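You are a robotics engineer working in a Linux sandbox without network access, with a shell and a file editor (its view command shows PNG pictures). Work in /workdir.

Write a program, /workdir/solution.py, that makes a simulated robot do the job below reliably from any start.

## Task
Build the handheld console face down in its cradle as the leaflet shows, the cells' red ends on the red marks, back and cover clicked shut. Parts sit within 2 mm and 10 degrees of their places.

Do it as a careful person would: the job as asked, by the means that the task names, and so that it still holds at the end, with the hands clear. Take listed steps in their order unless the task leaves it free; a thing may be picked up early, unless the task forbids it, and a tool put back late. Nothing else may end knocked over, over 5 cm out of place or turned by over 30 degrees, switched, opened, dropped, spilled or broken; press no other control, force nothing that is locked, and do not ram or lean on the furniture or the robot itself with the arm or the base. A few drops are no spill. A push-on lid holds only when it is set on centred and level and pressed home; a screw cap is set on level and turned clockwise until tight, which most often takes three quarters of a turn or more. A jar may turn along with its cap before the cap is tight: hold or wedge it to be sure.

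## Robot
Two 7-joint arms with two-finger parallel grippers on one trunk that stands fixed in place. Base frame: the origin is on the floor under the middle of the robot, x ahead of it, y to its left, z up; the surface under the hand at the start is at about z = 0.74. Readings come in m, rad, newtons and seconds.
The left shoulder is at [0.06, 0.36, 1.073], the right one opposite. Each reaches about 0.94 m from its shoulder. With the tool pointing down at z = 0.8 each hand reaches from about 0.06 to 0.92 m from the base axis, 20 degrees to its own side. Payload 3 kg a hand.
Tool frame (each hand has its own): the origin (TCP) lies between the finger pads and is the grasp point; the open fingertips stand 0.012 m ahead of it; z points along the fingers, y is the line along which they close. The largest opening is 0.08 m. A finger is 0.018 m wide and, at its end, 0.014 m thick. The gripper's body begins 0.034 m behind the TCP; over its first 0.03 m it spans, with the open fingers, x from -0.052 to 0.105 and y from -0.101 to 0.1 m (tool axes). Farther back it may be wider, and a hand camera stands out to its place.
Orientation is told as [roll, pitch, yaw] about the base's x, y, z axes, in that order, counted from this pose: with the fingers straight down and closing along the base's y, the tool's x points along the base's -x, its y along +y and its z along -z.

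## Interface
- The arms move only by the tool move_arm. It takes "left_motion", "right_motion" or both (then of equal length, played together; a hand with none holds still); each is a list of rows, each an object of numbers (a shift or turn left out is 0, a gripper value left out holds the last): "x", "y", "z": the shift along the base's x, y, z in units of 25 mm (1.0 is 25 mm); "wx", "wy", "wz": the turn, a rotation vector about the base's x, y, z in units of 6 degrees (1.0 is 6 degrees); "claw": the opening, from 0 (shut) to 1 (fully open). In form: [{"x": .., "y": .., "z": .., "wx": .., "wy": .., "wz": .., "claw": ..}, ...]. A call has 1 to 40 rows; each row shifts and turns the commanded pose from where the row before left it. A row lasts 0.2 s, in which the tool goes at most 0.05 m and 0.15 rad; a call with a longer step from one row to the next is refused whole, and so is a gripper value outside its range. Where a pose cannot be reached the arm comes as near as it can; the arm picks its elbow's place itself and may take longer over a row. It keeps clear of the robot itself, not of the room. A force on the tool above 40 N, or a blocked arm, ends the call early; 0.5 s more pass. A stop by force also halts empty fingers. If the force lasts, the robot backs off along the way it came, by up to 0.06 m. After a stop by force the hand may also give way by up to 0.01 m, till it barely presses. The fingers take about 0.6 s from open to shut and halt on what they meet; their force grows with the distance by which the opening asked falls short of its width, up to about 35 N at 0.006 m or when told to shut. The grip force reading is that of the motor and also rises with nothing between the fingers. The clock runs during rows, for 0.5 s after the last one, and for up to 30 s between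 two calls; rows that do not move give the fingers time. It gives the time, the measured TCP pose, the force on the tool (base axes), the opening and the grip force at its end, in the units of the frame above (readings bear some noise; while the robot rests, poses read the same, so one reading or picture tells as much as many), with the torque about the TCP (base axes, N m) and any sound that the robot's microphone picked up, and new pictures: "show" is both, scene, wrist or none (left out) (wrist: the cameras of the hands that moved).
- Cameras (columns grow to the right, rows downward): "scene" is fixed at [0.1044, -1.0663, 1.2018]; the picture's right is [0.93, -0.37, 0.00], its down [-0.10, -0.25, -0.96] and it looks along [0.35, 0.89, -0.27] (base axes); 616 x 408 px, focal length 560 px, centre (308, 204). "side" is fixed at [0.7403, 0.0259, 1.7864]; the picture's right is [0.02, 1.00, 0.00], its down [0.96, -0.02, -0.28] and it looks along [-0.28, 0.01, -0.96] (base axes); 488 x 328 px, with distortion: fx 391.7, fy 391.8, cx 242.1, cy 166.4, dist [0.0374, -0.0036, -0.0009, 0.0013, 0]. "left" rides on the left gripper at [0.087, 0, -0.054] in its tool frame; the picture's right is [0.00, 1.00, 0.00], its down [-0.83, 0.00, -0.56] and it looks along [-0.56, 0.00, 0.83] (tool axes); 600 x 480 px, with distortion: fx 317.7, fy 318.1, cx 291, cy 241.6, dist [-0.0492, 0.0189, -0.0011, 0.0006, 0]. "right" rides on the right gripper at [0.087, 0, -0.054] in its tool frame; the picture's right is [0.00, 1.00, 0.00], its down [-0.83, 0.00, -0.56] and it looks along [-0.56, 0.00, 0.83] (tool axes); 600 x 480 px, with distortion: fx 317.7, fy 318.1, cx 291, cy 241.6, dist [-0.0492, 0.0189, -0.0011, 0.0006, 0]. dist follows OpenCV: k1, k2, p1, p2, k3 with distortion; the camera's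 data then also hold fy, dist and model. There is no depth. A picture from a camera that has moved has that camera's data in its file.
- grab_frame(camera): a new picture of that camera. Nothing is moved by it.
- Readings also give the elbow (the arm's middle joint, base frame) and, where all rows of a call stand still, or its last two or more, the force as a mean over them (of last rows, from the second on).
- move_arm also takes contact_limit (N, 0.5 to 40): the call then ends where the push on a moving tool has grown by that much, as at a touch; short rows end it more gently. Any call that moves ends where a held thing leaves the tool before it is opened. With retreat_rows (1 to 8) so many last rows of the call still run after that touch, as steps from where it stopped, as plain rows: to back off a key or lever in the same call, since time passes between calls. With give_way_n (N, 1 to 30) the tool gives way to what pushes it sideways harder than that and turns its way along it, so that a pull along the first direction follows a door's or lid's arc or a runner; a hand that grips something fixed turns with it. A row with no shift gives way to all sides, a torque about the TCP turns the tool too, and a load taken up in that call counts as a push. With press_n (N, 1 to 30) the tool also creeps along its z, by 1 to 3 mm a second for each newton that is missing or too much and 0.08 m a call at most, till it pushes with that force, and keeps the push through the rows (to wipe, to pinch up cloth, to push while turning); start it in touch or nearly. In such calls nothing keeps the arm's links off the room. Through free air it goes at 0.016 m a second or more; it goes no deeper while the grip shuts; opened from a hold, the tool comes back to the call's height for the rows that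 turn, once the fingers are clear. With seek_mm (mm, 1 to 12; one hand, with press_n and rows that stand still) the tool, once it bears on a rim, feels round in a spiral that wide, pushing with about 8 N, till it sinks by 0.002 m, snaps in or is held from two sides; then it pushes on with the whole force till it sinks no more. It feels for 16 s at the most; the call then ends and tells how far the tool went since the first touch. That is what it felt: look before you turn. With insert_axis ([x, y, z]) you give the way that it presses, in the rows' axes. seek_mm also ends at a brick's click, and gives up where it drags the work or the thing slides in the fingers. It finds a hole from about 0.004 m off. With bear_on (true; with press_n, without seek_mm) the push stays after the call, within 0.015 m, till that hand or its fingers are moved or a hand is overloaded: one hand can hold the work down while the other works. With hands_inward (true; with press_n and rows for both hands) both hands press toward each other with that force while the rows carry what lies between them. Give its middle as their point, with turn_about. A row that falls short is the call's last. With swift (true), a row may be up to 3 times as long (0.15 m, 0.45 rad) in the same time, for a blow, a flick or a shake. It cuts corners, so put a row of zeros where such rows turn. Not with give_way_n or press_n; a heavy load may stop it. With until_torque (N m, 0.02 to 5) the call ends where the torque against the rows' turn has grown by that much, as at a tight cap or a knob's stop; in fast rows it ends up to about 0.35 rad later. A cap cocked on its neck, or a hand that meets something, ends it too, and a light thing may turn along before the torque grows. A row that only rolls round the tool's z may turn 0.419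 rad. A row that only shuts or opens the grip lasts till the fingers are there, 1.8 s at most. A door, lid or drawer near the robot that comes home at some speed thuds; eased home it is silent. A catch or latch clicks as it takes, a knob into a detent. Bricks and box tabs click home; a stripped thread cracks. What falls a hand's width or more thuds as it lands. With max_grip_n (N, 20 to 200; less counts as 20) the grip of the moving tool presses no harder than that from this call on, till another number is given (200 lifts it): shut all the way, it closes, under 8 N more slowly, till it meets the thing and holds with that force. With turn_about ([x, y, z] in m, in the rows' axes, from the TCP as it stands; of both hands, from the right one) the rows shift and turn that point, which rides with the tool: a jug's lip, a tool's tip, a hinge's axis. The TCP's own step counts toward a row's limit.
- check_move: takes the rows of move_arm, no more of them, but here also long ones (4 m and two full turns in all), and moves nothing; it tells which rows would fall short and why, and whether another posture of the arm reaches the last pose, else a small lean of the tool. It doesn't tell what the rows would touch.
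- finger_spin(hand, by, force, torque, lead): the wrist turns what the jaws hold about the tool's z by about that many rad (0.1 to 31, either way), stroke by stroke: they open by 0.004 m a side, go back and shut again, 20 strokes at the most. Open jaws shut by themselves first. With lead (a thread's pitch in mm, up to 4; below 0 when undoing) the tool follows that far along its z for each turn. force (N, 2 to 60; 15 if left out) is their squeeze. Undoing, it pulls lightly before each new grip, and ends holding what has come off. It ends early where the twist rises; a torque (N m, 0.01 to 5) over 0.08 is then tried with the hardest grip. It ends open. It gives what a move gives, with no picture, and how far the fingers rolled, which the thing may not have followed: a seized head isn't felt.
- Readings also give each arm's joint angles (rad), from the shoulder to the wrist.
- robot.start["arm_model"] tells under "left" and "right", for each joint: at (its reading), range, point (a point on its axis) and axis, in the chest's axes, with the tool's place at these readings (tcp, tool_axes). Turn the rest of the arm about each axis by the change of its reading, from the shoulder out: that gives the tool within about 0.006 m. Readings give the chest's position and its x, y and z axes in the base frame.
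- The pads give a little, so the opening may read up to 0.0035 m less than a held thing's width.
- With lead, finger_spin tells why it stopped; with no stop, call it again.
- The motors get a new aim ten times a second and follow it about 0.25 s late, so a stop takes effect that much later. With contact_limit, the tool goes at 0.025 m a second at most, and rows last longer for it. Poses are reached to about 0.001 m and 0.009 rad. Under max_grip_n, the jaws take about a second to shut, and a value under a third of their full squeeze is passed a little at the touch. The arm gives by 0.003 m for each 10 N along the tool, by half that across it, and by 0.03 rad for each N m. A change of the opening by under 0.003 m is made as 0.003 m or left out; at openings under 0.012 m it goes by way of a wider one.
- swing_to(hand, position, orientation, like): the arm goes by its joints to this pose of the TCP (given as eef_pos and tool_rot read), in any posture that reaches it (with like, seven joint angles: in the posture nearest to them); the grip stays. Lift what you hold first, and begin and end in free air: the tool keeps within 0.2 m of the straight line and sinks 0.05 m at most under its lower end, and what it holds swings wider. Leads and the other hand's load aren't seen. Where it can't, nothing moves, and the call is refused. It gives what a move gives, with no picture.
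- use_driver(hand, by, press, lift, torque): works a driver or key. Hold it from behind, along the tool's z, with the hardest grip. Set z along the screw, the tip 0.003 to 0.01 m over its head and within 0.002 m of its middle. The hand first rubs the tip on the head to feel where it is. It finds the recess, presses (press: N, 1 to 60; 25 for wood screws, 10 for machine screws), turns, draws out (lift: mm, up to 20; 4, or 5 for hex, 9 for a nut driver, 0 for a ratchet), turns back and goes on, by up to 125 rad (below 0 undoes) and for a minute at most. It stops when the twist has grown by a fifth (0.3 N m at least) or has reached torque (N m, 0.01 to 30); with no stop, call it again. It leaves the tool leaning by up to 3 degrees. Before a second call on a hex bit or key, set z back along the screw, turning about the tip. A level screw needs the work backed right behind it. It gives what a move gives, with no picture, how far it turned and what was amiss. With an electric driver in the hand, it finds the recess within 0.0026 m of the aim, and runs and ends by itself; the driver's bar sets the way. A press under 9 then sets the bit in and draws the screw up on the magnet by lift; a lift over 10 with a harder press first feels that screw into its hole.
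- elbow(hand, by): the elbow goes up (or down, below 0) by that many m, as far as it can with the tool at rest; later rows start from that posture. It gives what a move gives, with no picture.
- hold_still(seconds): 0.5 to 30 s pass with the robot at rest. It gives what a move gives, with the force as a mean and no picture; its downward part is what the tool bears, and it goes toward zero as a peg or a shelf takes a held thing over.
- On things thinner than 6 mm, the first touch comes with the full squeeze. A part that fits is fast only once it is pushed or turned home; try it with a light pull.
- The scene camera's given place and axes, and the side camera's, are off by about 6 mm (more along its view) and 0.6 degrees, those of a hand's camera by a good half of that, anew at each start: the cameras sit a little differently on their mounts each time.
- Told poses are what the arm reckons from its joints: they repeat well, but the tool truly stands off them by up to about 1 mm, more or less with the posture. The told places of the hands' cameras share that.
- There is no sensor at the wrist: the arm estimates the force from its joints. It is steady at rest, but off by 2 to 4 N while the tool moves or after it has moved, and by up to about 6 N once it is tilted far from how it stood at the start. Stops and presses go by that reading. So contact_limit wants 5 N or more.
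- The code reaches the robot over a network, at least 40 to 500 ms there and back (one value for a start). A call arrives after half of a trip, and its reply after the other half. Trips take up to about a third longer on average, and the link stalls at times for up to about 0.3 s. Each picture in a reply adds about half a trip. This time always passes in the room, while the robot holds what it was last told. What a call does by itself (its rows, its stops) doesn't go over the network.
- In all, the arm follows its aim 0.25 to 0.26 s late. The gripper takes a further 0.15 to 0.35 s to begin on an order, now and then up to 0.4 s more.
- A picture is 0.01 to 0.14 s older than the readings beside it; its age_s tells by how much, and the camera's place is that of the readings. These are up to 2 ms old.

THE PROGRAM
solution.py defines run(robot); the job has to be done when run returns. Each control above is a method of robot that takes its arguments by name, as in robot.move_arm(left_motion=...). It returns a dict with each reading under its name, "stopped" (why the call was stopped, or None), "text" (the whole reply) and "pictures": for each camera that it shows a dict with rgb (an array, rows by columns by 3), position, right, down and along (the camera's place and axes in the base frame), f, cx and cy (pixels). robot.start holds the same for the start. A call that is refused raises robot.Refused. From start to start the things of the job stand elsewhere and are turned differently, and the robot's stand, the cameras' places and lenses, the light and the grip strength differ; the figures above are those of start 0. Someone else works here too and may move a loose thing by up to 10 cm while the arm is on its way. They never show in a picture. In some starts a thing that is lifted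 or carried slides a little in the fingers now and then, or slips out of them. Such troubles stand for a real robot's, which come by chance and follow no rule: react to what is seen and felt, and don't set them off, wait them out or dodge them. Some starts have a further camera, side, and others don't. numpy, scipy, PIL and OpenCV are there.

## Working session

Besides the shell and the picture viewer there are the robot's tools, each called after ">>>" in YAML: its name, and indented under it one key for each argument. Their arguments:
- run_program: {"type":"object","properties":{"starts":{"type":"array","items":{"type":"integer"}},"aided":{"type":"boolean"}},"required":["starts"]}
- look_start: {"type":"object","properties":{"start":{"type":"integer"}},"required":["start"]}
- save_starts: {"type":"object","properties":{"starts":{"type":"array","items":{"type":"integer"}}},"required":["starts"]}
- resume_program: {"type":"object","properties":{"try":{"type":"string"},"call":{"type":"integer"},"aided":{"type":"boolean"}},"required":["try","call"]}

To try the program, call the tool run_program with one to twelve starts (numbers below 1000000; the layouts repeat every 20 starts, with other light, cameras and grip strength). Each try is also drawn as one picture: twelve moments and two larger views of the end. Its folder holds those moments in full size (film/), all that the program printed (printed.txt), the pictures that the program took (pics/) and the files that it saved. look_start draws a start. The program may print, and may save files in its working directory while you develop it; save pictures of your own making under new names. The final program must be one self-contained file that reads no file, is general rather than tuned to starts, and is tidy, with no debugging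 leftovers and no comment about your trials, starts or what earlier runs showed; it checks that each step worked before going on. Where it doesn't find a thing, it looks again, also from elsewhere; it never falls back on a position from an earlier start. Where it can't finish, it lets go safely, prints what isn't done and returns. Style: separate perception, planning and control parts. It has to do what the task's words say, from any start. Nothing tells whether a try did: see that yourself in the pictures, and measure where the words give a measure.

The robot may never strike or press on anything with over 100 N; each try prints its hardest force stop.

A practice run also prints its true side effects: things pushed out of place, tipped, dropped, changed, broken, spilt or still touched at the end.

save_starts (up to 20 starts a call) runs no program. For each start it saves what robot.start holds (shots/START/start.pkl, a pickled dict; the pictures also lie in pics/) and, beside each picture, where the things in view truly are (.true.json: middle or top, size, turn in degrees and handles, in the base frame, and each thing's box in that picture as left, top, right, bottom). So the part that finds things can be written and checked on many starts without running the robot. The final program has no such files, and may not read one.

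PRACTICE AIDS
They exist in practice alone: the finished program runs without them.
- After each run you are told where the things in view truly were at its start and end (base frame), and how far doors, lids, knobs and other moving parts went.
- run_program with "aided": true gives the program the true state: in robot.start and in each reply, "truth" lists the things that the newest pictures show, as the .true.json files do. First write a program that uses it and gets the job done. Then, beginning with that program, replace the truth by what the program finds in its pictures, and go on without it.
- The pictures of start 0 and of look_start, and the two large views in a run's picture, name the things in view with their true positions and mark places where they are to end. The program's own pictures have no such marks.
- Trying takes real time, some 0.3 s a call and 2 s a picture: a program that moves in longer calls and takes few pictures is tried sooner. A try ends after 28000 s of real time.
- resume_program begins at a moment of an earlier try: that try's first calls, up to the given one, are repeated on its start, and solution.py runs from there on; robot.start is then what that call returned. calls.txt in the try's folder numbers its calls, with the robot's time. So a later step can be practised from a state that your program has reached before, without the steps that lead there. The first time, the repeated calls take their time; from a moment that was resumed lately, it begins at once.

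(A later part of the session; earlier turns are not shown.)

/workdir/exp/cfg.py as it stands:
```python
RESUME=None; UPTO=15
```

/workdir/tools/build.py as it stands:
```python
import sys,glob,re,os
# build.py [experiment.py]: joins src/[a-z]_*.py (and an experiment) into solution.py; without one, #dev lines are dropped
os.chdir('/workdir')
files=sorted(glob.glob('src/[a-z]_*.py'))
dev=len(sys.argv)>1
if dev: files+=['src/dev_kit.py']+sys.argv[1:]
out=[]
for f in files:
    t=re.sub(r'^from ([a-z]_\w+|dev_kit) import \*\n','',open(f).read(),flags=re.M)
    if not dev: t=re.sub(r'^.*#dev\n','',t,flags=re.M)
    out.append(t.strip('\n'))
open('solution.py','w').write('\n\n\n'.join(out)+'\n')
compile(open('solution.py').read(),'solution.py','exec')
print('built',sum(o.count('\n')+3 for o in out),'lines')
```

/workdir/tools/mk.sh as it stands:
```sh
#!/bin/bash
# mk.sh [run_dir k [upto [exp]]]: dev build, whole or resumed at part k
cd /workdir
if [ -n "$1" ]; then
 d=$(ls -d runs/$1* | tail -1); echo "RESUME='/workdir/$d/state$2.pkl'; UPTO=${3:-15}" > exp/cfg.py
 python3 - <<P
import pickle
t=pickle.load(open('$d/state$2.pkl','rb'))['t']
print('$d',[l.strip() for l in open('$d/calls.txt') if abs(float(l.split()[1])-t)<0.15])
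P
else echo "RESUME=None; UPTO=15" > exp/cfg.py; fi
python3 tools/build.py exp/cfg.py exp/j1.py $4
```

>>> run_program:
  starts: [72,73,74,75,76,77,78,79,80,81,82,83]

```text
start 72: the program ran to its end; ended at 1359 s after 486 calls; force stops 0; side effects: none; picture: runs/032_start72/film.png
truly, at the start (base frame, m): cross key middle [0.488, -0.009, 0.745], turned -169.0 degrees; round key middle [0.601, -0.365, 0.759], turned 101.0 degrees; round key middle [0.576, -0.146, 0.759], turned 144.0 degrees; start key strip middle [0.587, -0.067, 0.759], turned -133.0 degrees; shoulder key middle [0.564, -0.334, 0.759], turned -173.0 degrees; shoulder key middle [0.479, -0.36, 0.744], turned 94.0 degrees; rubber pad middle [0.672, -0.189, 0.764], turned -90.0 degrees; rubber pad middle [0.672, -0.289, 0.764], turned -90.0 degrees; screen module middle [0.757, -0.199, 0.764], turned -90.0 degrees; loudspeaker middle [0.718, -0.395, 0.744], turned -20.0 degrees; circuit board middle [0.642, 0.221, 0.767], turned -90.0 degrees; back shell middle [0.755, 0.22, 0.765], turned -90.0 degrees; penlight cell middle [0.546, 0.166, 0.766], turned -90.0 degrees; penlight cell middle [0.546, 0.076, 0.766], turned -90.0 degrees; cell cover middle [0.488, 0.163, 0.759], turned 161.0 degrees; front shell middle [0.687, -0.009, 0.77], turned -90.0 degrees
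truly, at the end (base frame, m): cross key middle [0.691, -0.062, 0.763], turned 90.0 degrees; start key strip middle [0.661, -0.008, 0.763], turned -91.0 degrees; shoulder key middle [0.726, 0.045, 0.768], turned -90.0 degrees; shoulder key middle [0.726, -0.063, 0.768], turned -91.0 degrees; rubber pad middle [0.691, -0.063, 0.77], turned -89.0 degrees; rubber pad middle [0.692, 0.046, 0.77], turned -89.0 degrees; screen module middle [0.695, -0.008, 0.766], turned -90.0 degrees; loudspeaker middle [0.663, 0.046, 0.767], turned 23.0 degrees; circuit board middle [0.688, -0.008, 0.778], turned -90.0 degrees; back shell middle [0.687, -0.009, 0.786], turned -90.0 degrees; penlight cell middle [0.696, -0.009, 0.793], turned -90.0 degrees; penlight cell middle [0.678, -0.009, 0.793], turned 89.0 degrees; cell cover middle [0.687, -0.009, 0.795], turned 90.0 degrees; patch lead middle [0.555, 0.483, 0.743]; patch lead middle [0.555, -0.506, 0.743]; patch lead middle [0.556, 0.551, 0.743]
The console is built.

start 73: the program ran to its end; ended at 1786 s after 678 calls; force stops 0; side effects: none; picture: runs/032_start73/film.png
truly, at the start (base frame, m): cross key middle [0.534, 0.09, 0.745], turned 85.0 degrees; round key middle [0.595, -0.067, 0.759], turned 59.0 degrees; round key middle [0.67, -0.235, 0.759], turned 112.0 degrees; start key strip middle [0.555, -0.06, 0.759], turned -43.0 degrees; shoulder key middle [0.656, 0.062, 0.759], turned 80.0 degrees; shoulder key middle [0.539, -0.167, 0.745], turned 71.0 degrees; rubber pad middle [0.722, -0.089, 0.764], turned -90.0 degrees; rubber pad middle [0.722, -0.189, 0.764], turned -90.0 degrees; screen module middle [0.807, -0.099, 0.764], turned -90.0 degrees; loudspeaker middle [0.799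, -0.258, 0.758], turned -166.0 degrees; circuit board middle [0.692, 0.321, 0.767], turned -90.0 degrees; back shell middle [0.785, 0.314, 0.765], turned -88.0 degrees; penlight cell middle [0.596, 0.266, 0.766], turned -90.0 degrees; penlight cell middle [0.596, 0.176, 0.766], turned -90.0 degrees; cell cover middle [0.651, 0.433, 0.763], turned -169.0 degrees; patch lead middle [0.605, -0.406, 0.743]
truly, at the end (base frame, m): cross key middle [0.742, 0.037, 0.763], turned 89.0 degrees; start key strip middle [0.711, 0.091, 0.763], turned -90.0 degrees; shoulder key middle [0.776, 0.146, 0.768], turned -90.0 degrees; shoulder key middle [0.776, 0.037, 0.768], turned -90.0 degrees; rubber pad middle [0.742, 0.037, 0.77], turned -88.0 degrees; rubber pad middle [0.742, 0.146, 0.77], turned -89.0 degrees; screen module middle [0.746, 0.091, 0.766], turned -90.0 degrees; loudspeaker middle [0.713, 0.146, 0.767], turned -144.0 degrees; circuit board middle [0.737, 0.091, 0.778], turned -90.0 degrees; back shell middle [0.738, 0.091, 0.786], turned -90.0 degrees; penlight cell middle [0.729, 0.091, 0.793], turned 90.0 degrees; penlight cell middle [0.747, 0.091, 0.793], turned -90.0 degrees; cell cover middle [0.738, 0.091, 0.795], turned 90.0 degrees; patch lead middle [0.605, -0.475, 0.743]; patch lead middle [0.605, 0.583, 0.743]; patch lead middle [0.605, -0.406, 0.743]
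The console is built.

start 74: the program ran to its end; ended at 1343 s after 533 calls; force stops 0; side effects: none; picture: runs/032_start74/film.png
truly, at the start (base frame, m): cross key middle [0.491, 0.132, 0.759], turned 118.0 degrees; round key middle [0.411, -0.172, 0.759], turned -88.0 degrees; round key middle [0.434, -0.009, 0.759], turned -100.0 degrees; start key strip middle [0.486, -0.334, 0.744], turned 177.0 degrees; shoulder key middle [0.48, -0.05, 0.759], turned 93.0 degrees; shoulder key middle [0.413, 0.067, 0.759], turned 27.0 degrees; rubber pad middle [0.572, -0.139, 0.764], turned -90.0 degrees; rubber pad middle [0.572, -0.239, 0.764], turned -90.0 degrees; screen module middle [0.657, -0.149, 0.764], turned -90.0 degrees; loudspeaker middle [0.691, -0.262, 0.758], turned -69.0 degrees; circuit board middle [0.542, 0.271, 0.767], turned -90.0 degrees; back shell middle [0.636, 0.336, 0.765], turned -97.0 degrees; penlight cell middle [0.446, 0.216, 0.766], turned -90.0 degrees; penlight cell middle [0.446, 0.126, 0.766], turned -90.0 degrees; cell cover middle [0.395, 0.288, 0.761], turned 152.0 degrees; phono plug middle [0.549, -0.435, 0.746], turned -90.0 degrees
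truly, at the end (base frame, m): cross key middle [0.591, -0.012, 0.763], turned -180.0 degrees; round key middle [0.598, 0.103, 0.763], turned -68.0 degrees; round key middle [0.586, 0.087, 0.763], turned -100.0 degrees; start key strip middle [0.56, 0.042, 0.763], turned -90.0 degrees; shoulder key middle [0.626, -0.013, 0.768], turned -90.0 degrees; shoulder key middle [0.626, 0.095, 0.768], turned -91.0 degrees; rubber pad middle [0.591, -0.012, 0.77], turned -90.0 degrees; rubber pad middle [0.592, 0.095, 0.77], turned -89.0 degrees; screen module middle [0.595, 0.042, 0.766], turned -90.0 degrees; loudspeaker middle [0.563, 0.097, 0.767], turned -31.0 degrees; circuit board middle [0.587, 0.041, 0.778], turned -91.0 degrees; back shell middle [0.587, 0.041, 0.786], turned -90.0 degrees; penlight cell middle [0.578, 0.041, 0.793], turned 90.0 degrees; penlight cell middle [0.596, 0.041, 0.793], turned -91.0 degrees; cell cover middle [0.587, 0.041, 0.795], turned 90.0 degrees; patch lead middle [0.456, -0.525, 0.743]
The console is built.

start 75: the program ran to its end; ended at 1756 s after 614 calls; force stops 1, the hardest at 40 N; side effects: none; picture: runs/032_start75/film.png
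truly, at the start (base frame, m): cross key middle [0.676, -0.289, 0.745], turned -17.0 degrees; round key middle [0.497, 0.127, 0.759], turned 107.0 degrees; round key middle [0.441, 0.135, 0.759], turned -179.0 degrees; start key strip middle [0.445, -0.007, 0.759], turned 100.0 degrees; shoulder key middle [0.44, -0.385, 0.744], turned -52.0 degrees; shoulder key middle [0.383, -0.055, 0.759], turned 6.0 degrees; rubber pad middle [0.522, -0.189, 0.764], turned -90.0 degrees; rubber pad middle [0.522, -0.289, 0.764], turned -90.0 degrees; screen module middle [0.607, -0.199, 0.764], turned -90.0 degrees; loudspeaker middle [0.566, -0.135, 0.758], turned 91.0 degrees; circuit board middle [0.492, 0.221, 0.767], turned -90.0 degrees; back shell middle [0.597, 0.221, 0.765], turned -90.0 degrees; penlight cell middle [0.396, 0.166, 0.766], turned -90.0 degrees; penlight cell middle [0.396, 0.076, 0.766], turned -90.0 degrees; cell cover middle [0.397, 0.35, 0.763], turned 0.0 degrees; front shell middle [0.537, -0.009, 0.77], turned -90.0 degrees
truly, at the end (base frame, m): cross key middle [0.541, -0.064, 0.763], turned 0.0 degrees; start key strip middle [0.51, -0.01, 0.763], turned 90.0 degrees; shoulder key middle [0.576, 0.045, 0.768], turned -90.0 degrees; shoulder key middle [0.576, -0.064, 0.768], turned -90.0 degrees; rubber pad middle [0.541, -0.063, 0.77], turned -88.0 degrees; rubber pad middle [0.542, 0.045, 0.77], turned -89.0 degrees; screen module middle [0.545, -0.009, 0.766], turned -90.0 degrees; loudspeaker middle [0.512, 0.046, 0.767], turned 104.0 degrees; circuit board middle [0.537, -0.009, 0.778], turned -90.0 degrees; back shell middle [0.537, -0.009, 0.786], turned -90.0 degrees; penlight cell middle [0.528, -0.01, 0.793], turned 90.0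 degrees; penlight cell middle [0.546, -0.009, 0.793], turned -90.0 degrees; cell cover middle [0.537, -0.009, 0.795], turned -90.0 degrees; patch lead middle [0.405, -0.506, 0.743]; patch lead middle [0.405, 0.483, 0.743]; patch lead middle [0.406, 0.551, 0.743]
The console is built.

start 76: the program ran to its end; ended at 1444 s after 568 calls; force stops 2, the hardest at 40 N; side effects: none; picture: runs/032_start76/film.png
truly, at the start (base frame, m): cross key middle [0.571, -0.296, 0.759], turned -28.0 degrees; round key middle [0.624, -0.191, 0.759], turned 133.0 degrees; round key middle [0.553, 0.01, 0.759], turned 123.0 degrees; start key strip middle [0.663, -0.207, 0.759], turned -117.0 degrees; shoulder key middle [0.659, 0.023, 0.759], turned -72.0 degrees; shoulder key middle [0.626, -0.056, 0.759], turned -82.0 degrees; rubber pad middle [0.722, -0.139, 0.764], turned -90.0 degrees; rubber pad middle [0.722, -0.239, 0.764], turned -90.0 degrees; screen module middle [0.807, -0.149, 0.764], turned -90.0 degrees; loudspeaker middle [0.813, -0.329, 0.744], turned 14.0 degrees; circuit board middle [0.692, 0.271, 0.767], turned -90.0 degrees; back shell middle [0.821, 0.326, 0.765], turned -4.0 degrees; penlight cell middle [0.596, 0.216, 0.766], turned -90.0 degrees; penlight cell middle [0.596, 0.126, 0.766], turned -90.0 degrees; cell cover middle [0.678, 0.396, 0.763], turned 35.0 degrees; front shell middle [0.737, 0.041, 0.77], turned -90.0 degrees
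truly, at the end (base frame, m): cross key middle [0.741, -0.014, 0.763], turned 0.0 degrees; round key middle [0.748, 0.103, 0.763], turned 168.0 degrees; round key middle [0.735, 0.087, 0.763], turned 140.0 degrees; start key strip middle [0.71, 0.041, 0.763], turned -90.0 degrees; shoulder key middle [0.776, 0.095, 0.768], turned -90.0 degrees; shoulder key middle [0.776, -0.014, 0.768], turned -91.0 degrees; rubber pad middle [0.741, -0.013, 0.77], turned -89.0 degrees; rubber pad middle [0.742, 0.095, 0.77], turned 90.0 degrees; screen module middle [0.745, 0.041, 0.766], turned -90.0 degrees; loudspeaker middle [0.713, 0.096, 0.767], turned 141.0 degrees; circuit board middle [0.737, 0.041, 0.778], turned -90.0 degrees; back shell middle [0.737, 0.041, 0.786], turned -90.0 degrees; penlight cell middle [0.729, 0.041, 0.793], turned 90.0 degrees; penlight cell middle [0.746, 0.041, 0.793], turned -90.0 degrees; cell cover middle [0.737, 0.041, 0.795], turned 90.0 degrees; patch lead middle [0.605, 0.533, 0.743]
The console is built.

start 77: the program ran to its end; ended at 1205 s after 481 calls; force stops 0; side effects: none; picture: runs/032_start77/film.png
truly, at the start (base frame, m): cross key middle [0.506, -0.028, 0.759], turned 140.0 degrees; round key middle [0.465, 0.309, 0.759], turned -32.0 degrees; round key middle [0.459, 0.279, 0.759], turned 55.0 degrees; start key strip middle [0.509, -0.21, 0.759], turned -57.0 degrees; shoulder key middle [0.512, 0.124, 0.759], turned -46.0 degrees; shoulder key middle [0.435, -0.275, 0.744], turned 175.0 degrees; rubber pad middle [0.622, -0.089, 0.764], turned -90.0 degrees; rubber pad middle [0.622, -0.189, 0.764], turned -90.0 degrees; screen module middle [0.707, -0.099, 0.764], turned -90.0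 degrees; loudspeaker middle [0.623, -0.265, 0.758], turned 52.0 degrees; circuit board middle [0.592, 0.321, 0.767], turned -90.0 degrees; back shell middle [0.697, 0.321, 0.765], turned -90.0 degrees; penlight cell middle [0.496, 0.266, 0.766], turned -90.0 degrees; penlight cell middle [0.496, 0.176, 0.766], turned -90.0 degrees; cell cover middle [0.473, 0.365, 0.763], turned 167.0 degrees; front shell middle [0.637, 0.091, 0.77], turned -90.0 degrees
truly, at the end (base frame, m): cross key middle [0.642, 0.038, 0.763], turned -179.0 degrees; start key strip middle [0.611, 0.092, 0.763], turned -89.0 degrees; shoulder key middle [0.676, 0.146, 0.768], turned -90.0 degrees; rubber pad middle [0.642, 0.038, 0.77], turned -88.0 degrees; rubber pad middle [0.642, 0.146, 0.77], turned -89.0 degrees; screen module middle [0.645, 0.091, 0.766], turned -89.0 degrees; circuit board middle [0.638, 0.092, 0.778], turned -89.0 degrees; back shell middle [0.637, 0.092, 0.786], turned -90.0 degrees; penlight cell middle [0.629, 0.092, 0.793], turned 90.0 degrees; penlight cell middle [0.647, 0.092, 0.793], turned -89.0 degrees; cell cover middle [0.637, 0.092, 0.795], turned 90.0 degrees; patch lead middle [0.506, -0.475, 0.743]; patch lead middle [0.505, 0.583, 0.743]; patch lead middle [0.505, -0.406, 0.743]; monitor plug middle [0.601, -0.497, 0.746], turned -90.0 degrees; monitor plug middle [0.601, -0.455, 0.746], turned -90.0 degrees
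The console is built.

start 78: the program ran to its end; ended at 1585 s after 631 calls; force stops 1, the hardest at 58 N; side effects: none; picture: runs/032_start78/film.png
truly, at the start (base frame, m): cross key middle [0.445, -0.191, 0.752], turned -2.0 degrees; round key middle [0.565, -0.127, 0.759], turned -167.0 degrees; round key middle [0.466, -0.264, 0.759], turned 93.0 degrees; start key strip middle [0.526, -0.222, 0.759], turned 149.0 degrees; shoulder key middle [0.438, -0.079, 0.748], turned 173.0 degrees; shoulder key middle [0.534, -0.259, 0.759], turned -33.0 degrees; rubber pad middle [0.622, -0.089, 0.764], turned -90.0 degrees; rubber pad middle [0.622, -0.189, 0.764], turned -90.0 degrees; screen module middle [0.707, -0.099, 0.764], turned -90.0 degrees; loudspeaker middle [0.65, -0.286, 0.748], turned 171.0 degrees; circuit board middle [0.592, 0.321, 0.767], turned -90.0 degrees; back shell middle [0.736, 0.409, 0.765], turned 58.0 degrees; penlight cell middle [0.496, 0.266, 0.766], turned -90.0 degrees; penlight cell middle [0.496, 0.176, 0.766], turned -90.0 degrees; cell cover middle [0.443, 0.448, 0.756], turned -126.0 degrees; front shell middle [0.637, 0.091, 0.77], turned -90.0 degrees
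truly, at the end (base frame, m): cross key middle [0.642, 0.037, 0.763], turned 0.0 degrees; round key middle [0.635, 0.137, 0.763], turned 124.0 degrees; start key strip middle [0.61, 0.091, 0.763], turned 89.0 degrees; shoulder key middle [0.676, 0.037, 0.768], turned -91.0 degrees; shoulder key middle [0.676, 0.145, 0.768], turned -90.0 degrees; rubber pad middle [0.642, 0.037, 0.77], turned -89.0 degrees; rubber pad middle [0.642, 0.145, 0.77], turned -89.0 degrees; screen module middle [0.646, 0.091, 0.766], turned -90.0 degrees; loudspeaker middle [0.613, 0.146, 0.767], turned -86.0 degrees; circuit board middle [0.638, 0.091, 0.778], turned -90.0 degrees; back shell middle [0.637, 0.091, 0.786], turned -90.0 degrees; penlight cell middle [0.628, 0.091, 0.793], turned 90.0 degrees; penlight cell middle [0.647, 0.091, 0.793], turned -90.0 degrees; cell cover middle [0.637, 0.091, 0.795], turned -90.0 degrees; patch lead middle [0.505, 0.583, 0.743]; patch lead middle [0.505, -0.475, 0.743]
The console is built.

start 79: the program ran to its end; ended at 1403 s after 526 calls; force stops 0; side effects: none; picture: runs/032_start79/film.png
truly, at the start (base frame, m): cross key middle [0.481, -0.192, 0.759], turned -146.0 degrees; round key middle [0.467, 0.064, 0.759], turned 150.0 degrees; round key middle [0.563, -0.166, 0.759], turned -40.0 degrees; start key strip middle [0.568, -0.059, 0.759], turned -118.0 degrees; shoulder key middle [0.579, -0.275, 0.759], turned -3.0 degrees; shoulder key middle [0.512, -0.364, 0.759], turned 88.0 degrees; rubber pad middle [0.622, -0.239, 0.764], turned -90.0 degrees; rubber pad middle [0.622, -0.339, 0.764], turned -90.0 degrees; screen module middle [0.707, -0.249, 0.764], turned -90.0 degrees; loudspeaker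 middle [0.617, -0.174, 0.758], turned -154.0 degrees; circuit board middle [0.592, 0.171, 0.767], turned -90.0 degrees; back shell middle [0.697, 0.171, 0.765], turned -90.0 degrees; penlight cell middle [0.496, 0.116, 0.766], turned -90.0 degrees; penlight cell middle [0.496, 0.026, 0.766], turned -90.0 degrees; cell cover middle [0.451, 0.281, 0.762], turned 138.0 degrees; front shell middle [0.637, -0.059, 0.77], turned -90.0 degrees
truly, at the end (base frame, m): cross key middle [0.641, -0.113, 0.763], turned -180.0 degrees; round key middle [0.649, 0.003, 0.763], turned 124.0 degrees; round key middle [0.635, -0.013, 0.763], turned -32.0 degrees; start key strip middle [0.61, -0.058, 0.763], turned -90.0 degrees; shoulder key middle [0.676, -0.005, 0.768], turned -90.0 degrees; shoulder key middle [0.676, -0.113, 0.768], turned -90.0 degrees; rubber pad middle [0.642, -0.113, 0.77], turned -89.0 degrees; rubber pad middle [0.642, -0.005, 0.77], turned -89.0 degrees; screen module middle [0.645, -0.059, 0.766], turned -90.0 degrees; loudspeaker middle [0.613, -0.004, 0.767], turned -143.0 degrees; circuit board middle [0.637, -0.059, 0.778], turned -90.0 degrees; back shell middle [0.638, -0.059, 0.786], turned -90.0 degrees; penlight cell middle [0.629, -0.059, 0.793], turned 90.0 degrees; penlight cell middle [0.647, -0.059, 0.793], turned -89.0 degrees; cell cover middle [0.638, -0.059, 0.795], turned 90.0 degrees; patch lead middle [0.505, -0.556, 0.743]
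The console is built.

start 80: the program ran to its end; ended at 1193 s after 498 calls; force stops 0; side effects: none; picture: runs/032_start80/film.png
truly, at the start (base frame, m): cross key middle [0.542, 0.172, 0.759], turned 98.0 degrees; round key middle [0.536, 0.009, 0.759], turned 164.0 degrees; round key middle [0.586, -0.245, 0.759], turned -174.0 degrees; start key strip middle [0.465, -0.06, 0.759], turned 94.0 degrees; shoulder key middle [0.534, -0.268, 0.759], turned -109.0 degrees; shoulder key middle [0.616, -0.293, 0.745], turned -167.0 degrees; rubber pad middle [0.622, -0.089, 0.764], turned -90.0 degrees; rubber pad middle [0.622, -0.189, 0.764], turned -90.0 degrees; screen module middle [0.707, -0.099, 0.764], turned -90.0 degrees; loudspeaker middle [0.715, -0.25, 0.758], turned -80.0 degrees; circuit board middle [0.592, 0.321, 0.767], turned -90.0 degrees; back shell middle [0.697, 0.321, 0.765], turned -90.0 degrees; penlight cell middle [0.496, 0.266, 0.766], turned -90.0 degrees; penlight cell middle [0.496, 0.176, 0.766], turned -90.0 degrees; cell cover middle [0.485, 0.432, 0.763], turned 68.0 degrees; phono plug middle [0.598, -0.385, 0.746], turned -90.0 degrees
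truly, at the end (base frame, m): cross key middle [0.642, 0.037, 0.763], turned 90.0 degrees; start key strip middle [0.611, 0.091, 0.763], turned 90.0 degrees; shoulder key middle [0.676, 0.145, 0.768], turned -90.0 degrees; shoulder key middle [0.676, 0.037, 0.768], turned -91.0 degrees; rubber pad middle [0.642, 0.037, 0.77], turned -89.0 degrees; rubber pad middle [0.642, 0.145, 0.77], turned -89.0 degrees; screen module middle [0.645, 0.091, 0.766], turned -90.0 degrees; loudspeaker middle [0.613, 0.146, 0.767], turned -45.0 degrees; circuit board middle [0.638, 0.091, 0.778], turned -90.0 degrees; back shell middle [0.638, 0.091, 0.786], turned -90.0 degrees; penlight cell middle [0.629, 0.091, 0.793], turned 90.0 degrees; penlight cell middle [0.647, 0.091, 0.793], turned -90.0 degrees; cell cover middle [0.638, 0.091, 0.795], turned 90.0 degrees; patch lead middle [0.505, -0.475, 0.743]; patch lead middle [0.505, 0.583, 0.743]; patch lead middle [0.505, -0.406, 0.743]
The console is built.

start 81: the program ran to its end; ended at 1301 s after 536 calls; force stops 0; side effects: none; picture: runs/032_start81/film.png
truly, at the start (base frame, m): cross key middle [0.512, -0.396, 0.759], turned -167.0 degrees; round key middle [0.616, -0.04, 0.759], turned 13.0 degrees; round key middle [0.571, -0.392, 0.759], turned 82.0 degrees; start key strip middle [0.607, -0.149, 0.759], turned 141.0 degrees; shoulder key middle [0.599, -0.104, 0.759], turned 80.0 degrees; shoulder key middle [0.57, -0.304, 0.759], turned 51.0 degrees; rubber pad middle [0.672, -0.239, 0.764], turned -90.0 degrees; rubber pad middle [0.672, -0.339, 0.764], turned -90.0 degrees; screen module middle [0.757, -0.249, 0.764], turned -90.0 degrees; loudspeaker middle [0.831,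 -0.358, 0.744], turned 104.0 degrees; circuit board middle [0.642, 0.171, 0.767], turned -90.0 degrees; back shell middle [0.779, 0.232, 0.765], turned 13.0 degrees; penlight cell middle [0.546, 0.116, 0.766], turned -90.0 degrees; penlight cell middle [0.546, 0.026, 0.766], turned -90.0 degrees; cell cover middle [0.517, 0.274, 0.763], turned -117.0 degrees; handheld project board middle [0.657, -0.059, 0.754], turned -90.0 degrees
truly, at the end (base frame, m): cross key middle [0.691, -0.113, 0.763], turned -180.0 degrees; start key strip middle [0.661, -0.06, 0.763], turned 90.0 degrees; shoulder key middle [0.726, -0.113, 0.768], turned -91.0 degrees; shoulder key middle [0.726, -0.005, 0.768], turned -91.0 degrees; rubber pad middle [0.691, -0.113, 0.77], turned -89.0 degrees; rubber pad middle [0.692, -0.005, 0.77], turned -89.0 degrees; screen module middle [0.696, -0.059, 0.766], turned -90.0 degrees; loudspeaker middle [0.663, -0.004, 0.767], turned -158.0 degrees; circuit board middle [0.688, -0.059, 0.778], turned -91.0 degrees; back shell middle [0.688, -0.059, 0.786], turned -90.0 degrees; penlight cell middle [0.679, -0.059, 0.793], turned 89.0 degrees; penlight cell middle [0.697, -0.059, 0.793], turned -90.0 degrees; cell cover middle [0.688, -0.059, 0.795], turned -90.0 degrees; patch lead middle [0.556, 0.501, 0.743]; patch lead middle [0.555, -0.556, 0.743]; patch lead middle [0.555, 0.433, 0.743]
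The console is built.

start 82: the program ran to its end; ended at 1370 s after 561 calls; force stops 0; side effects: none; picture: runs/032_start82/film.png
truly, at the start (base frame, m): cross key middle [0.676, -0.242, 0.745], turned -102.0 degrees; round key middle [0.54, -0.051, 0.745], turned -125.0 degrees; round key middle [0.582, 0.177, 0.759], turned 89.0 degrees; start key strip middle [0.56, -0.185, 0.759], turned -1.0 degrees; shoulder key middle [0.647, 0.107, 0.759], turned -154.0 degrees; shoulder key middle [0.639, -0.188, 0.759], turned -50.0 degrees; rubber pad middle [0.722, -0.039, 0.764], turned -90.0 degrees; rubber pad middle [0.722, -0.139, 0.764], turned -90.0 degrees; screen module middle [0.807, -0.049, 0.764], turned -90.0 degrees; loudspeaker middle [0.859, -0.094, 0.758], turned -139.0 degrees; circuit board middle [0.692, 0.371, 0.767], turned -90.0 degrees; back shell middle [0.825, 0.454, 0.765], turned 81.0 degrees; penlight cell middle [0.596, 0.316, 0.766], turned -90.0 degrees; penlight cell middle [0.596, 0.226, 0.766], turned -90.0 degrees; cell cover middle [0.561, 0.424, 0.763], turned 63.0 degrees; patch lead middle [0.605, -0.356, 0.743]
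truly, at the end (base frame, m): cross key middle [0.742, 0.087, 0.763], turned -90.0 degrees; start key strip middle [0.71, 0.141, 0.763], turned 90.0 degrees; shoulder key middle [0.776, 0.195, 0.768], turned -90.0 degrees; shoulder key middle [0.776, 0.087, 0.768], turned -90.0 degrees; rubber pad middle [0.742, 0.087, 0.77], turned -88.0 degrees; rubber pad middle [0.742, 0.195, 0.77], turned -89.0 degrees; screen module middle [0.746, 0.141, 0.766], turned -90.0 degrees; loudspeaker middle [0.713, 0.196, 0.767], turned -104.0 degrees; circuit board middle [0.738, 0.141, 0.778], turned -90.0 degrees; back shell middle [0.738, 0.141, 0.786], turned -90.0 degrees; penlight cell middle [0.729, 0.141, 0.793], turned 90.0 degrees; cell cover middle [0.738, 0.141, 0.795], turned 90.0 degrees; patch lead middle [0.606, -0.425, 0.743]; patch lead middle [0.605, 0.633, 0.743]; patch lead middle [0.605, -0.356, 0.743]; patch lead middle [0.605, 0.701, 0.743]
The console is built.

start 83: the program ran to its end; ended at 1367 s after 570 calls; force stops 0; side effects: none; picture: runs/032_start83/film.png
truly, at the start (base frame, m): cross key middle [0.511, 0.033, 0.759], turned -160.0 degrees; round key middle [0.542, -0.067, 0.759], turned 14.0 degrees; round key middle [0.391, 0.25, 0.746], turned 143.0 degrees; start key strip middle [0.392, -0.285, 0.744], turned 85.0 degrees; shoulder key middle [0.391, -0.166, 0.753], turned -171.0 degrees; shoulder key middle [0.455, -0.333, 0.745], turned 0.0 degrees; rubber pad middle [0.572, -0.139, 0.764], turned -90.0 degrees; rubber pad middle [0.572, -0.239, 0.764], turned -90.0 degrees; screen module middle [0.657, -0.149, 0.764], turned -90.0 degrees; loudspeaker middle [0.703, -0.259, 0.758], turned 7.0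 degrees; circuit board middle [0.542, 0.271, 0.767], turned -90.0 degrees; back shell middle [0.663, 0.369, 0.765], turned 95.0 degrees; penlight cell middle [0.446, 0.216, 0.766], turned -90.0 degrees; penlight cell middle [0.446, 0.126, 0.766], turned -90.0 degrees; cell cover middle [0.406, 0.385, 0.757], turned 56.0 degrees; front shell middle [0.587, 0.041, 0.77], turned -90.0 degrees
truly, at the end (base frame, m): cross key middle [0.59, -0.013, 0.763], turned 180.0 degrees; start key strip middle [0.559, 0.041, 0.763], turned -90.0 degrees; shoulder key middle [0.625, -0.013, 0.768], turned -90.0 degrees; shoulder key middle [0.626, 0.094, 0.768], turned -90.0 degrees; rubber pad middle [0.59, -0.013, 0.77], turned -90.0 degrees; rubber pad middle [0.592, 0.095, 0.77], turned -90.0 degrees; screen module middle [0.595, 0.041, 0.766], turned -90.0 degrees; loudspeaker middle [0.563, 0.096, 0.767], turned 36.0 degrees; circuit board middle [0.587, 0.041, 0.778], turned -90.0 degrees; back shell middle [0.587, 0.041, 0.786], turned -90.0 degrees; penlight cell middle [0.578, 0.041, 0.793], turned 89.0 degrees; penlight cell middle [0.596, 0.041, 0.793], turned -89.0 degrees; cell cover middle [0.587, 0.041, 0.795], turned 90.0 degrees; patch lead middle [0.456, -0.525, 0.743]; patch lead middle [0.455, 0.533, 0.743]; patch lead middle [0.455, -0.456, 0.743]
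The console is built.
```

```bash
cd /workdir; ls runs/032_start78; head -5 runs/032_start78/calls.txt; for s in 75 76 78; do echo == $s; grep -n -i "force\|stop" runs/032_start$s/calls.txt | grep -v "contact" | head; done; ls runs/032_start78/pics | wc -l; ls runs/032_start78/pics | head -5; cat runs/032_start78/printed.txt
```

```text
calls.txt
film
film.png
pics
printed.txt
solution.py
1 3.1 s move_arm
2 5.7 s move_arm
3 9.1 s move_arm
4 15.3 s move_arm
5 18.6 s move_arm
== 75
== 76
== 78
664
000_left.json
000_left.png
000_right.json
000_right.png
000_scene.json
The console is built.
```

```bash
cd /workdir; cp solution.py /tmp/solution_032.py; cp -r src /tmp/src_032; tools/mk.sh; cat runs/032_start78/pics/010_*.json | head -50; ls runs/032_start78/film; cat tools/lg.py
```

```text
built 2229 lines
{"position": [0.5199, 0.0902, 0.895], "right": [0.001, 1.0, -0.0031], "down": [0.7406, 0.0013, 0.672], "along": [0.672, -0.003, -0.7406], "f": 317.7, "cx": 291.0, "cy": 241.6, "fy": 318.1, "dist": [-0.0492, 0.0189, -0.0011, 0.0006, 0], "model": "radial", "age_s": 0.033}00_0s.png
01_59s.png
02_107s.png
03_173s.png
04_250s.png
05_387s.png
06_534s.png
07_778s.png
08_916s.png
09_1126s.png
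10_1317s.png
11_1585s.png
# lg.py RUNGLOB [from part]: short form of the logs
import sys,glob,re,os
QUIET=os.environ.get('Q')
for d in sorted(glob.glob('/workdir/runs/'+sys.argv[1]+'*')):
    print('==',d.split('/')[-1]); cur=''; on=len(sys.argv)<3
    for l in open(d+'/log.txt'):
        t,s=l[:7].strip(),l[7:].strip()
        if s.isupper() and not s.startswith(('SETB','CHECK','UNW','DROP')):
            if cur and on: print(cur)
            on=on or s.startswith(sys.argv[2].upper()); cur=t+' '+s[:9]+':'; continue
        n=[float(x) for x in re.findall(r'-?\d+\.?\d*',s)]
        if s.startswith('seen'):
            if n[3]>4 or n[5]<0.42: cur+=' seen(%.0f,%.0f,%.0f t%.0f s%.2f w%.1f)'%(*n[:4],n[5],n[6])
        elif s.startswith('plan'): w=s.split(); cur+=' '+w[1][:4]+w[2][0].upper()+' '+w[8]+' d'+w[12]+(' NOBOX' if 'nobox' in s else ' tight' if 'tight' in s else '')
        elif s.startswith('CHECK') and QUIET and abs(n[2])<0.9 and n[6]>0.3: cur+=' ok'
        elif s.startswith(('pressed','touched')) and QUIET: pass
        elif s.startswith('CHECK'): cur+=' CHECK(%.1f,%.1f,%.1f|%.0f,%.0f,%.0f|%.2f)'%tuple(n[:7])
        elif s.startswith('hover'):
            if max(map(abs,n[:3]))>0.55 or max(map(abs,n[3:6]))>2.5 or n[6]<0.2: cur+=' HOVER'+str(n[:7])
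        elif s.startswith('lifted'):
            if max(map(abs,n[:2]))>0.45 or abs(n[2])>2 or max(map(abs,n[3:6]))>2.5 or n[6]<0.25: cur+=' LIFT'+str(n[:7])
        elif s.startswith('refined'):
            if max(map(abs,n[:3]))>1.5 or n[6]<0.35: cur+=' REF'+str(n[:7])
        elif s.startswith('shell'):
            if max(map(abs,n[:3]))>1.5 or abs(n[5])>1 or n[6]<0.3: cur+=' SHELL'+str(n[:7])
        elif s.startswith('settle'):
            if n[0]>12: cur+=' settle%d(%.1f,%.1f,%.1f)'%tuple(n[:4])
        elif s.startswith('pressed'): cur+=' p%.0f@%.1f'%(n[0],n[3])
        elif s.startswith('touched'): cur+=' T@%.1f'%n[2]
        elif s.startswith(('gripped','down','touch ','then','left off','right shell','left shell','UNWIND','to ')): pass
        elif s.startswith('>>'): cur+=' >>'+re.sub(r'; the commanded.*?(\||$)','',s[2:]).replace('the force on the tool changed by as much as was asked','contact')[:110]
        else: cur+=' ['+s[:150]+']'
    print(cur)
```

>>> run_program:
  starts: [75,76,78]
  aided: true

```text
start 75: the program ran to its end; ended at 1467 s after 531 calls; force stops 0; side effects: none; picture: runs/033_start75/film.png
truly, at the start (base frame, m): cross key middle [0.676, -0.289, 0.745], turned -17.0 degrees; round key middle [0.497, 0.127, 0.759], turned 107.0 degrees; round key middle [0.441, 0.135, 0.759], turned -179.0 degrees; start key strip middle [0.445, -0.007, 0.759], turned 100.0 degrees; shoulder key middle [0.44, -0.385, 0.744], turned -52.0 degrees; shoulder key middle [0.383, -0.055, 0.759], turned 6.0 degrees; rubber pad middle [0.522, -0.189, 0.764], turned -90.0 degrees; rubber pad middle [0.522, -0.289, 0.764], turned -90.0 degrees; screen module middle [0.607, -0.199, 0.764], turned -90.0 degrees;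 loudspeaker middle [0.566, -0.135, 0.758], turned 91.0 degrees; circuit board middle [0.492, 0.221, 0.767], turned -90.0 degrees; back shell middle [0.597, 0.221, 0.765], turned -90.0 degrees; penlight cell middle [0.396, 0.166, 0.766], turned -90.0 degrees; penlight cell middle [0.396, 0.076, 0.766], turned -90.0 degrees; cell cover middle [0.397, 0.35, 0.763], turned 0.0 degrees; front shell middle [0.537, -0.009, 0.77], turned -90.0 degrees
truly, at the end (base frame, m): cross key middle [0.54, -0.064, 0.763], turned -1.0 degrees; start key strip middle [0.509, -0.009, 0.763], turned 90.0 degrees; shoulder key middle [0.576, 0.044, 0.768], turned -91.0 degrees; shoulder key middle [0.575, -0.064, 0.768], turned -91.0 degrees; rubber pad middle [0.54, -0.064, 0.77], turned -89.0 degrees; rubber pad middle [0.541, 0.045, 0.77], turned -89.0 degrees; screen module middle [0.545, -0.009, 0.766], turned -90.0 degrees; loudspeaker middle [0.513, 0.046, 0.767], turned 104.0 degrees; circuit board middle [0.537, -0.01, 0.778], turned -91.0 degrees; back shell middle [0.537, -0.009, 0.786], turned -90.0 degrees; penlight cell middle [0.528, -0.009, 0.793], turned 89.0 degrees; penlight cell middle [0.546, -0.009, 0.793], turned -90.0 degrees; cell cover middle [0.537, -0.009, 0.795], turned -90.0 degrees; patch lead middle [0.405, -0.506, 0.743]; patch lead middle [0.405, 0.483, 0.743]; patch lead middle [0.406, 0.551, 0.743]
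The console is built.
15 parts, t 1466.5 setbacks 1

start 76: the program ran to its end; ended at 1325 s after 528 calls; force stops 0; side effects: none; picture: runs/033_start76/film.png
truly, at the start (base frame, m): cross key middle [0.571, -0.296, 0.759], turned -28.0 degrees; round key middle [0.624, -0.191, 0.759], turned 133.0 degrees; round key middle [0.553, 0.01, 0.759], turned 123.0 degrees; start key strip middle [0.663, -0.207, 0.759], turned -117.0 degrees; shoulder key middle [0.659, 0.023, 0.759], turned -72.0 degrees; shoulder key middle [0.626, -0.056, 0.759], turned -82.0 degrees; rubber pad middle [0.722, -0.139, 0.764], turned -90.0 degrees; rubber pad middle [0.722, -0.239, 0.764], turned -90.0 degrees; screen module middle [0.807, -0.149, 0.764], turned -90.0 degrees; loudspeaker middle [0.813, -0.329, 0.744], turned 14.0 degrees; circuit board middle [0.692, 0.271, 0.767], turned -90.0 degrees; back shell middle [0.821, 0.326, 0.765], turned -4.0 degrees; penlight cell middle [0.596, 0.216, 0.766], turned -90.0 degrees; penlight cell middle [0.596, 0.126, 0.766], turned -90.0 degrees; cell cover middle [0.678, 0.396, 0.763], turned 35.0 degrees; front shell middle [0.737, 0.041, 0.77], turned -90.0 degrees
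truly, at the end (base frame, m): cross key middle [0.742, -0.013, 0.763], turned 0.0 degrees; round key middle [0.748, 0.103, 0.763], turned 150.0 degrees; round key middle [0.736, 0.088, 0.763], turned 145.0 degrees; start key strip middle [0.71, 0.041, 0.763], turned -89.0 degrees; shoulder key middle [0.776, 0.095, 0.768], turned -90.0 degrees; shoulder key middle [0.776, -0.013, 0.768], turned -90.0 degrees; rubber pad middle [0.742, -0.013, 0.77], turned -89.0 degrees; rubber pad middle [0.742, 0.095, 0.77], turned -88.0 degrees; screen module middle [0.745, 0.041, 0.766], turned -90.0 degrees; loudspeaker middle [0.713, 0.096, 0.767], turned 39.0 degrees; circuit board middle [0.738, 0.042, 0.778], turned -90.0 degrees; back shell middle [0.737, 0.041, 0.786], turned -90.0 degrees; penlight cell middle [0.729, 0.041, 0.793], turned 90.0 degrees; penlight cell middle [0.746, 0.041, 0.793], turned -90.0 degrees; cell cover middle [0.737, 0.041, 0.795], turned 90.0 degrees; patch lead middle [0.605, -0.525, 0.743]
The console is built.
15 parts, t 1324.5 setbacks 0

start 78: the program ran to its end; ended at 1418 s after 572 calls; force stops 3, the hardest at 48 N; side effects: none; picture: runs/033_start78/film.png
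truly, at the start (base frame, m): cross key middle [0.445, -0.191, 0.752], turned -2.0 degrees; round key middle [0.565, -0.127, 0.759], turned -167.0 degrees; round key middle [0.466, -0.264, 0.759], turned 93.0 degrees; start key strip middle [0.526, -0.222, 0.759], turned 149.0 degrees; shoulder key middle [0.438, -0.079, 0.748], turned 173.0 degrees; shoulder key middle [0.534, -0.259, 0.759], turned -33.0 degrees; rubber pad middle [0.622, -0.089, 0.764], turned -90.0 degrees; rubber pad middle [0.622, -0.189, 0.764], turned -90.0 degrees; screen module middle [0.707, -0.099, 0.764], turned -90.0 degrees; loudspeaker middle [0.65, -0.286, 0.748], turned 171.0 degrees; circuit board middle [0.592, 0.321, 0.767], turned -90.0 degrees; back shell middle [0.736, 0.409, 0.765], turned 58.0 degrees; penlight cell middle [0.496, 0.266, 0.766], turned -90.0 degrees; penlight cell middle [0.496, 0.176, 0.766], turned -90.0 degrees; cell cover middle [0.443, 0.448, 0.756], turned -126.0 degrees; front shell middle [0.637, 0.091, 0.77], turned -90.0 degrees
truly, at the end (base frame, m): cross key middle [0.641, 0.037, 0.763], turned 0.0 degrees; round key middle [0.636, 0.137, 0.763], turned 124.0 degrees; start key strip middle [0.611, 0.092, 0.763], turned 90.0 degrees; shoulder key middle [0.676, 0.145, 0.768], turned -90.0 degrees; shoulder key middle [0.676, 0.037, 0.768], turned -91.0 degrees; rubber pad middle [0.642, 0.037, 0.77], turned -88.0 degrees; rubber pad middle [0.642, 0.145, 0.77], turned -90.0 degrees; screen module middle [0.646, 0.091, 0.766], turned -90.0 degrees; loudspeaker middle [0.613, 0.146, 0.767], turned -78.0 degrees; circuit board middle [0.637, 0.092, 0.778], turned -89.0 degrees; back shell middle [0.638, 0.091, 0.786], turned -90.0 degrees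; penlight cell middle [0.629, 0.091, 0.793], turned 90.0 degrees; penlight cell middle [0.647, 0.091, 0.793], turned -90.0 degrees; cell cover middle [0.638, 0.091, 0.795], turned -90.0 degrees; patch lead middle [0.505, -0.475, 0.743]; patch lead middle [0.505, 0.583, 0.743]
The console is built.
15 parts, t 1417.8 setbacks 3
```

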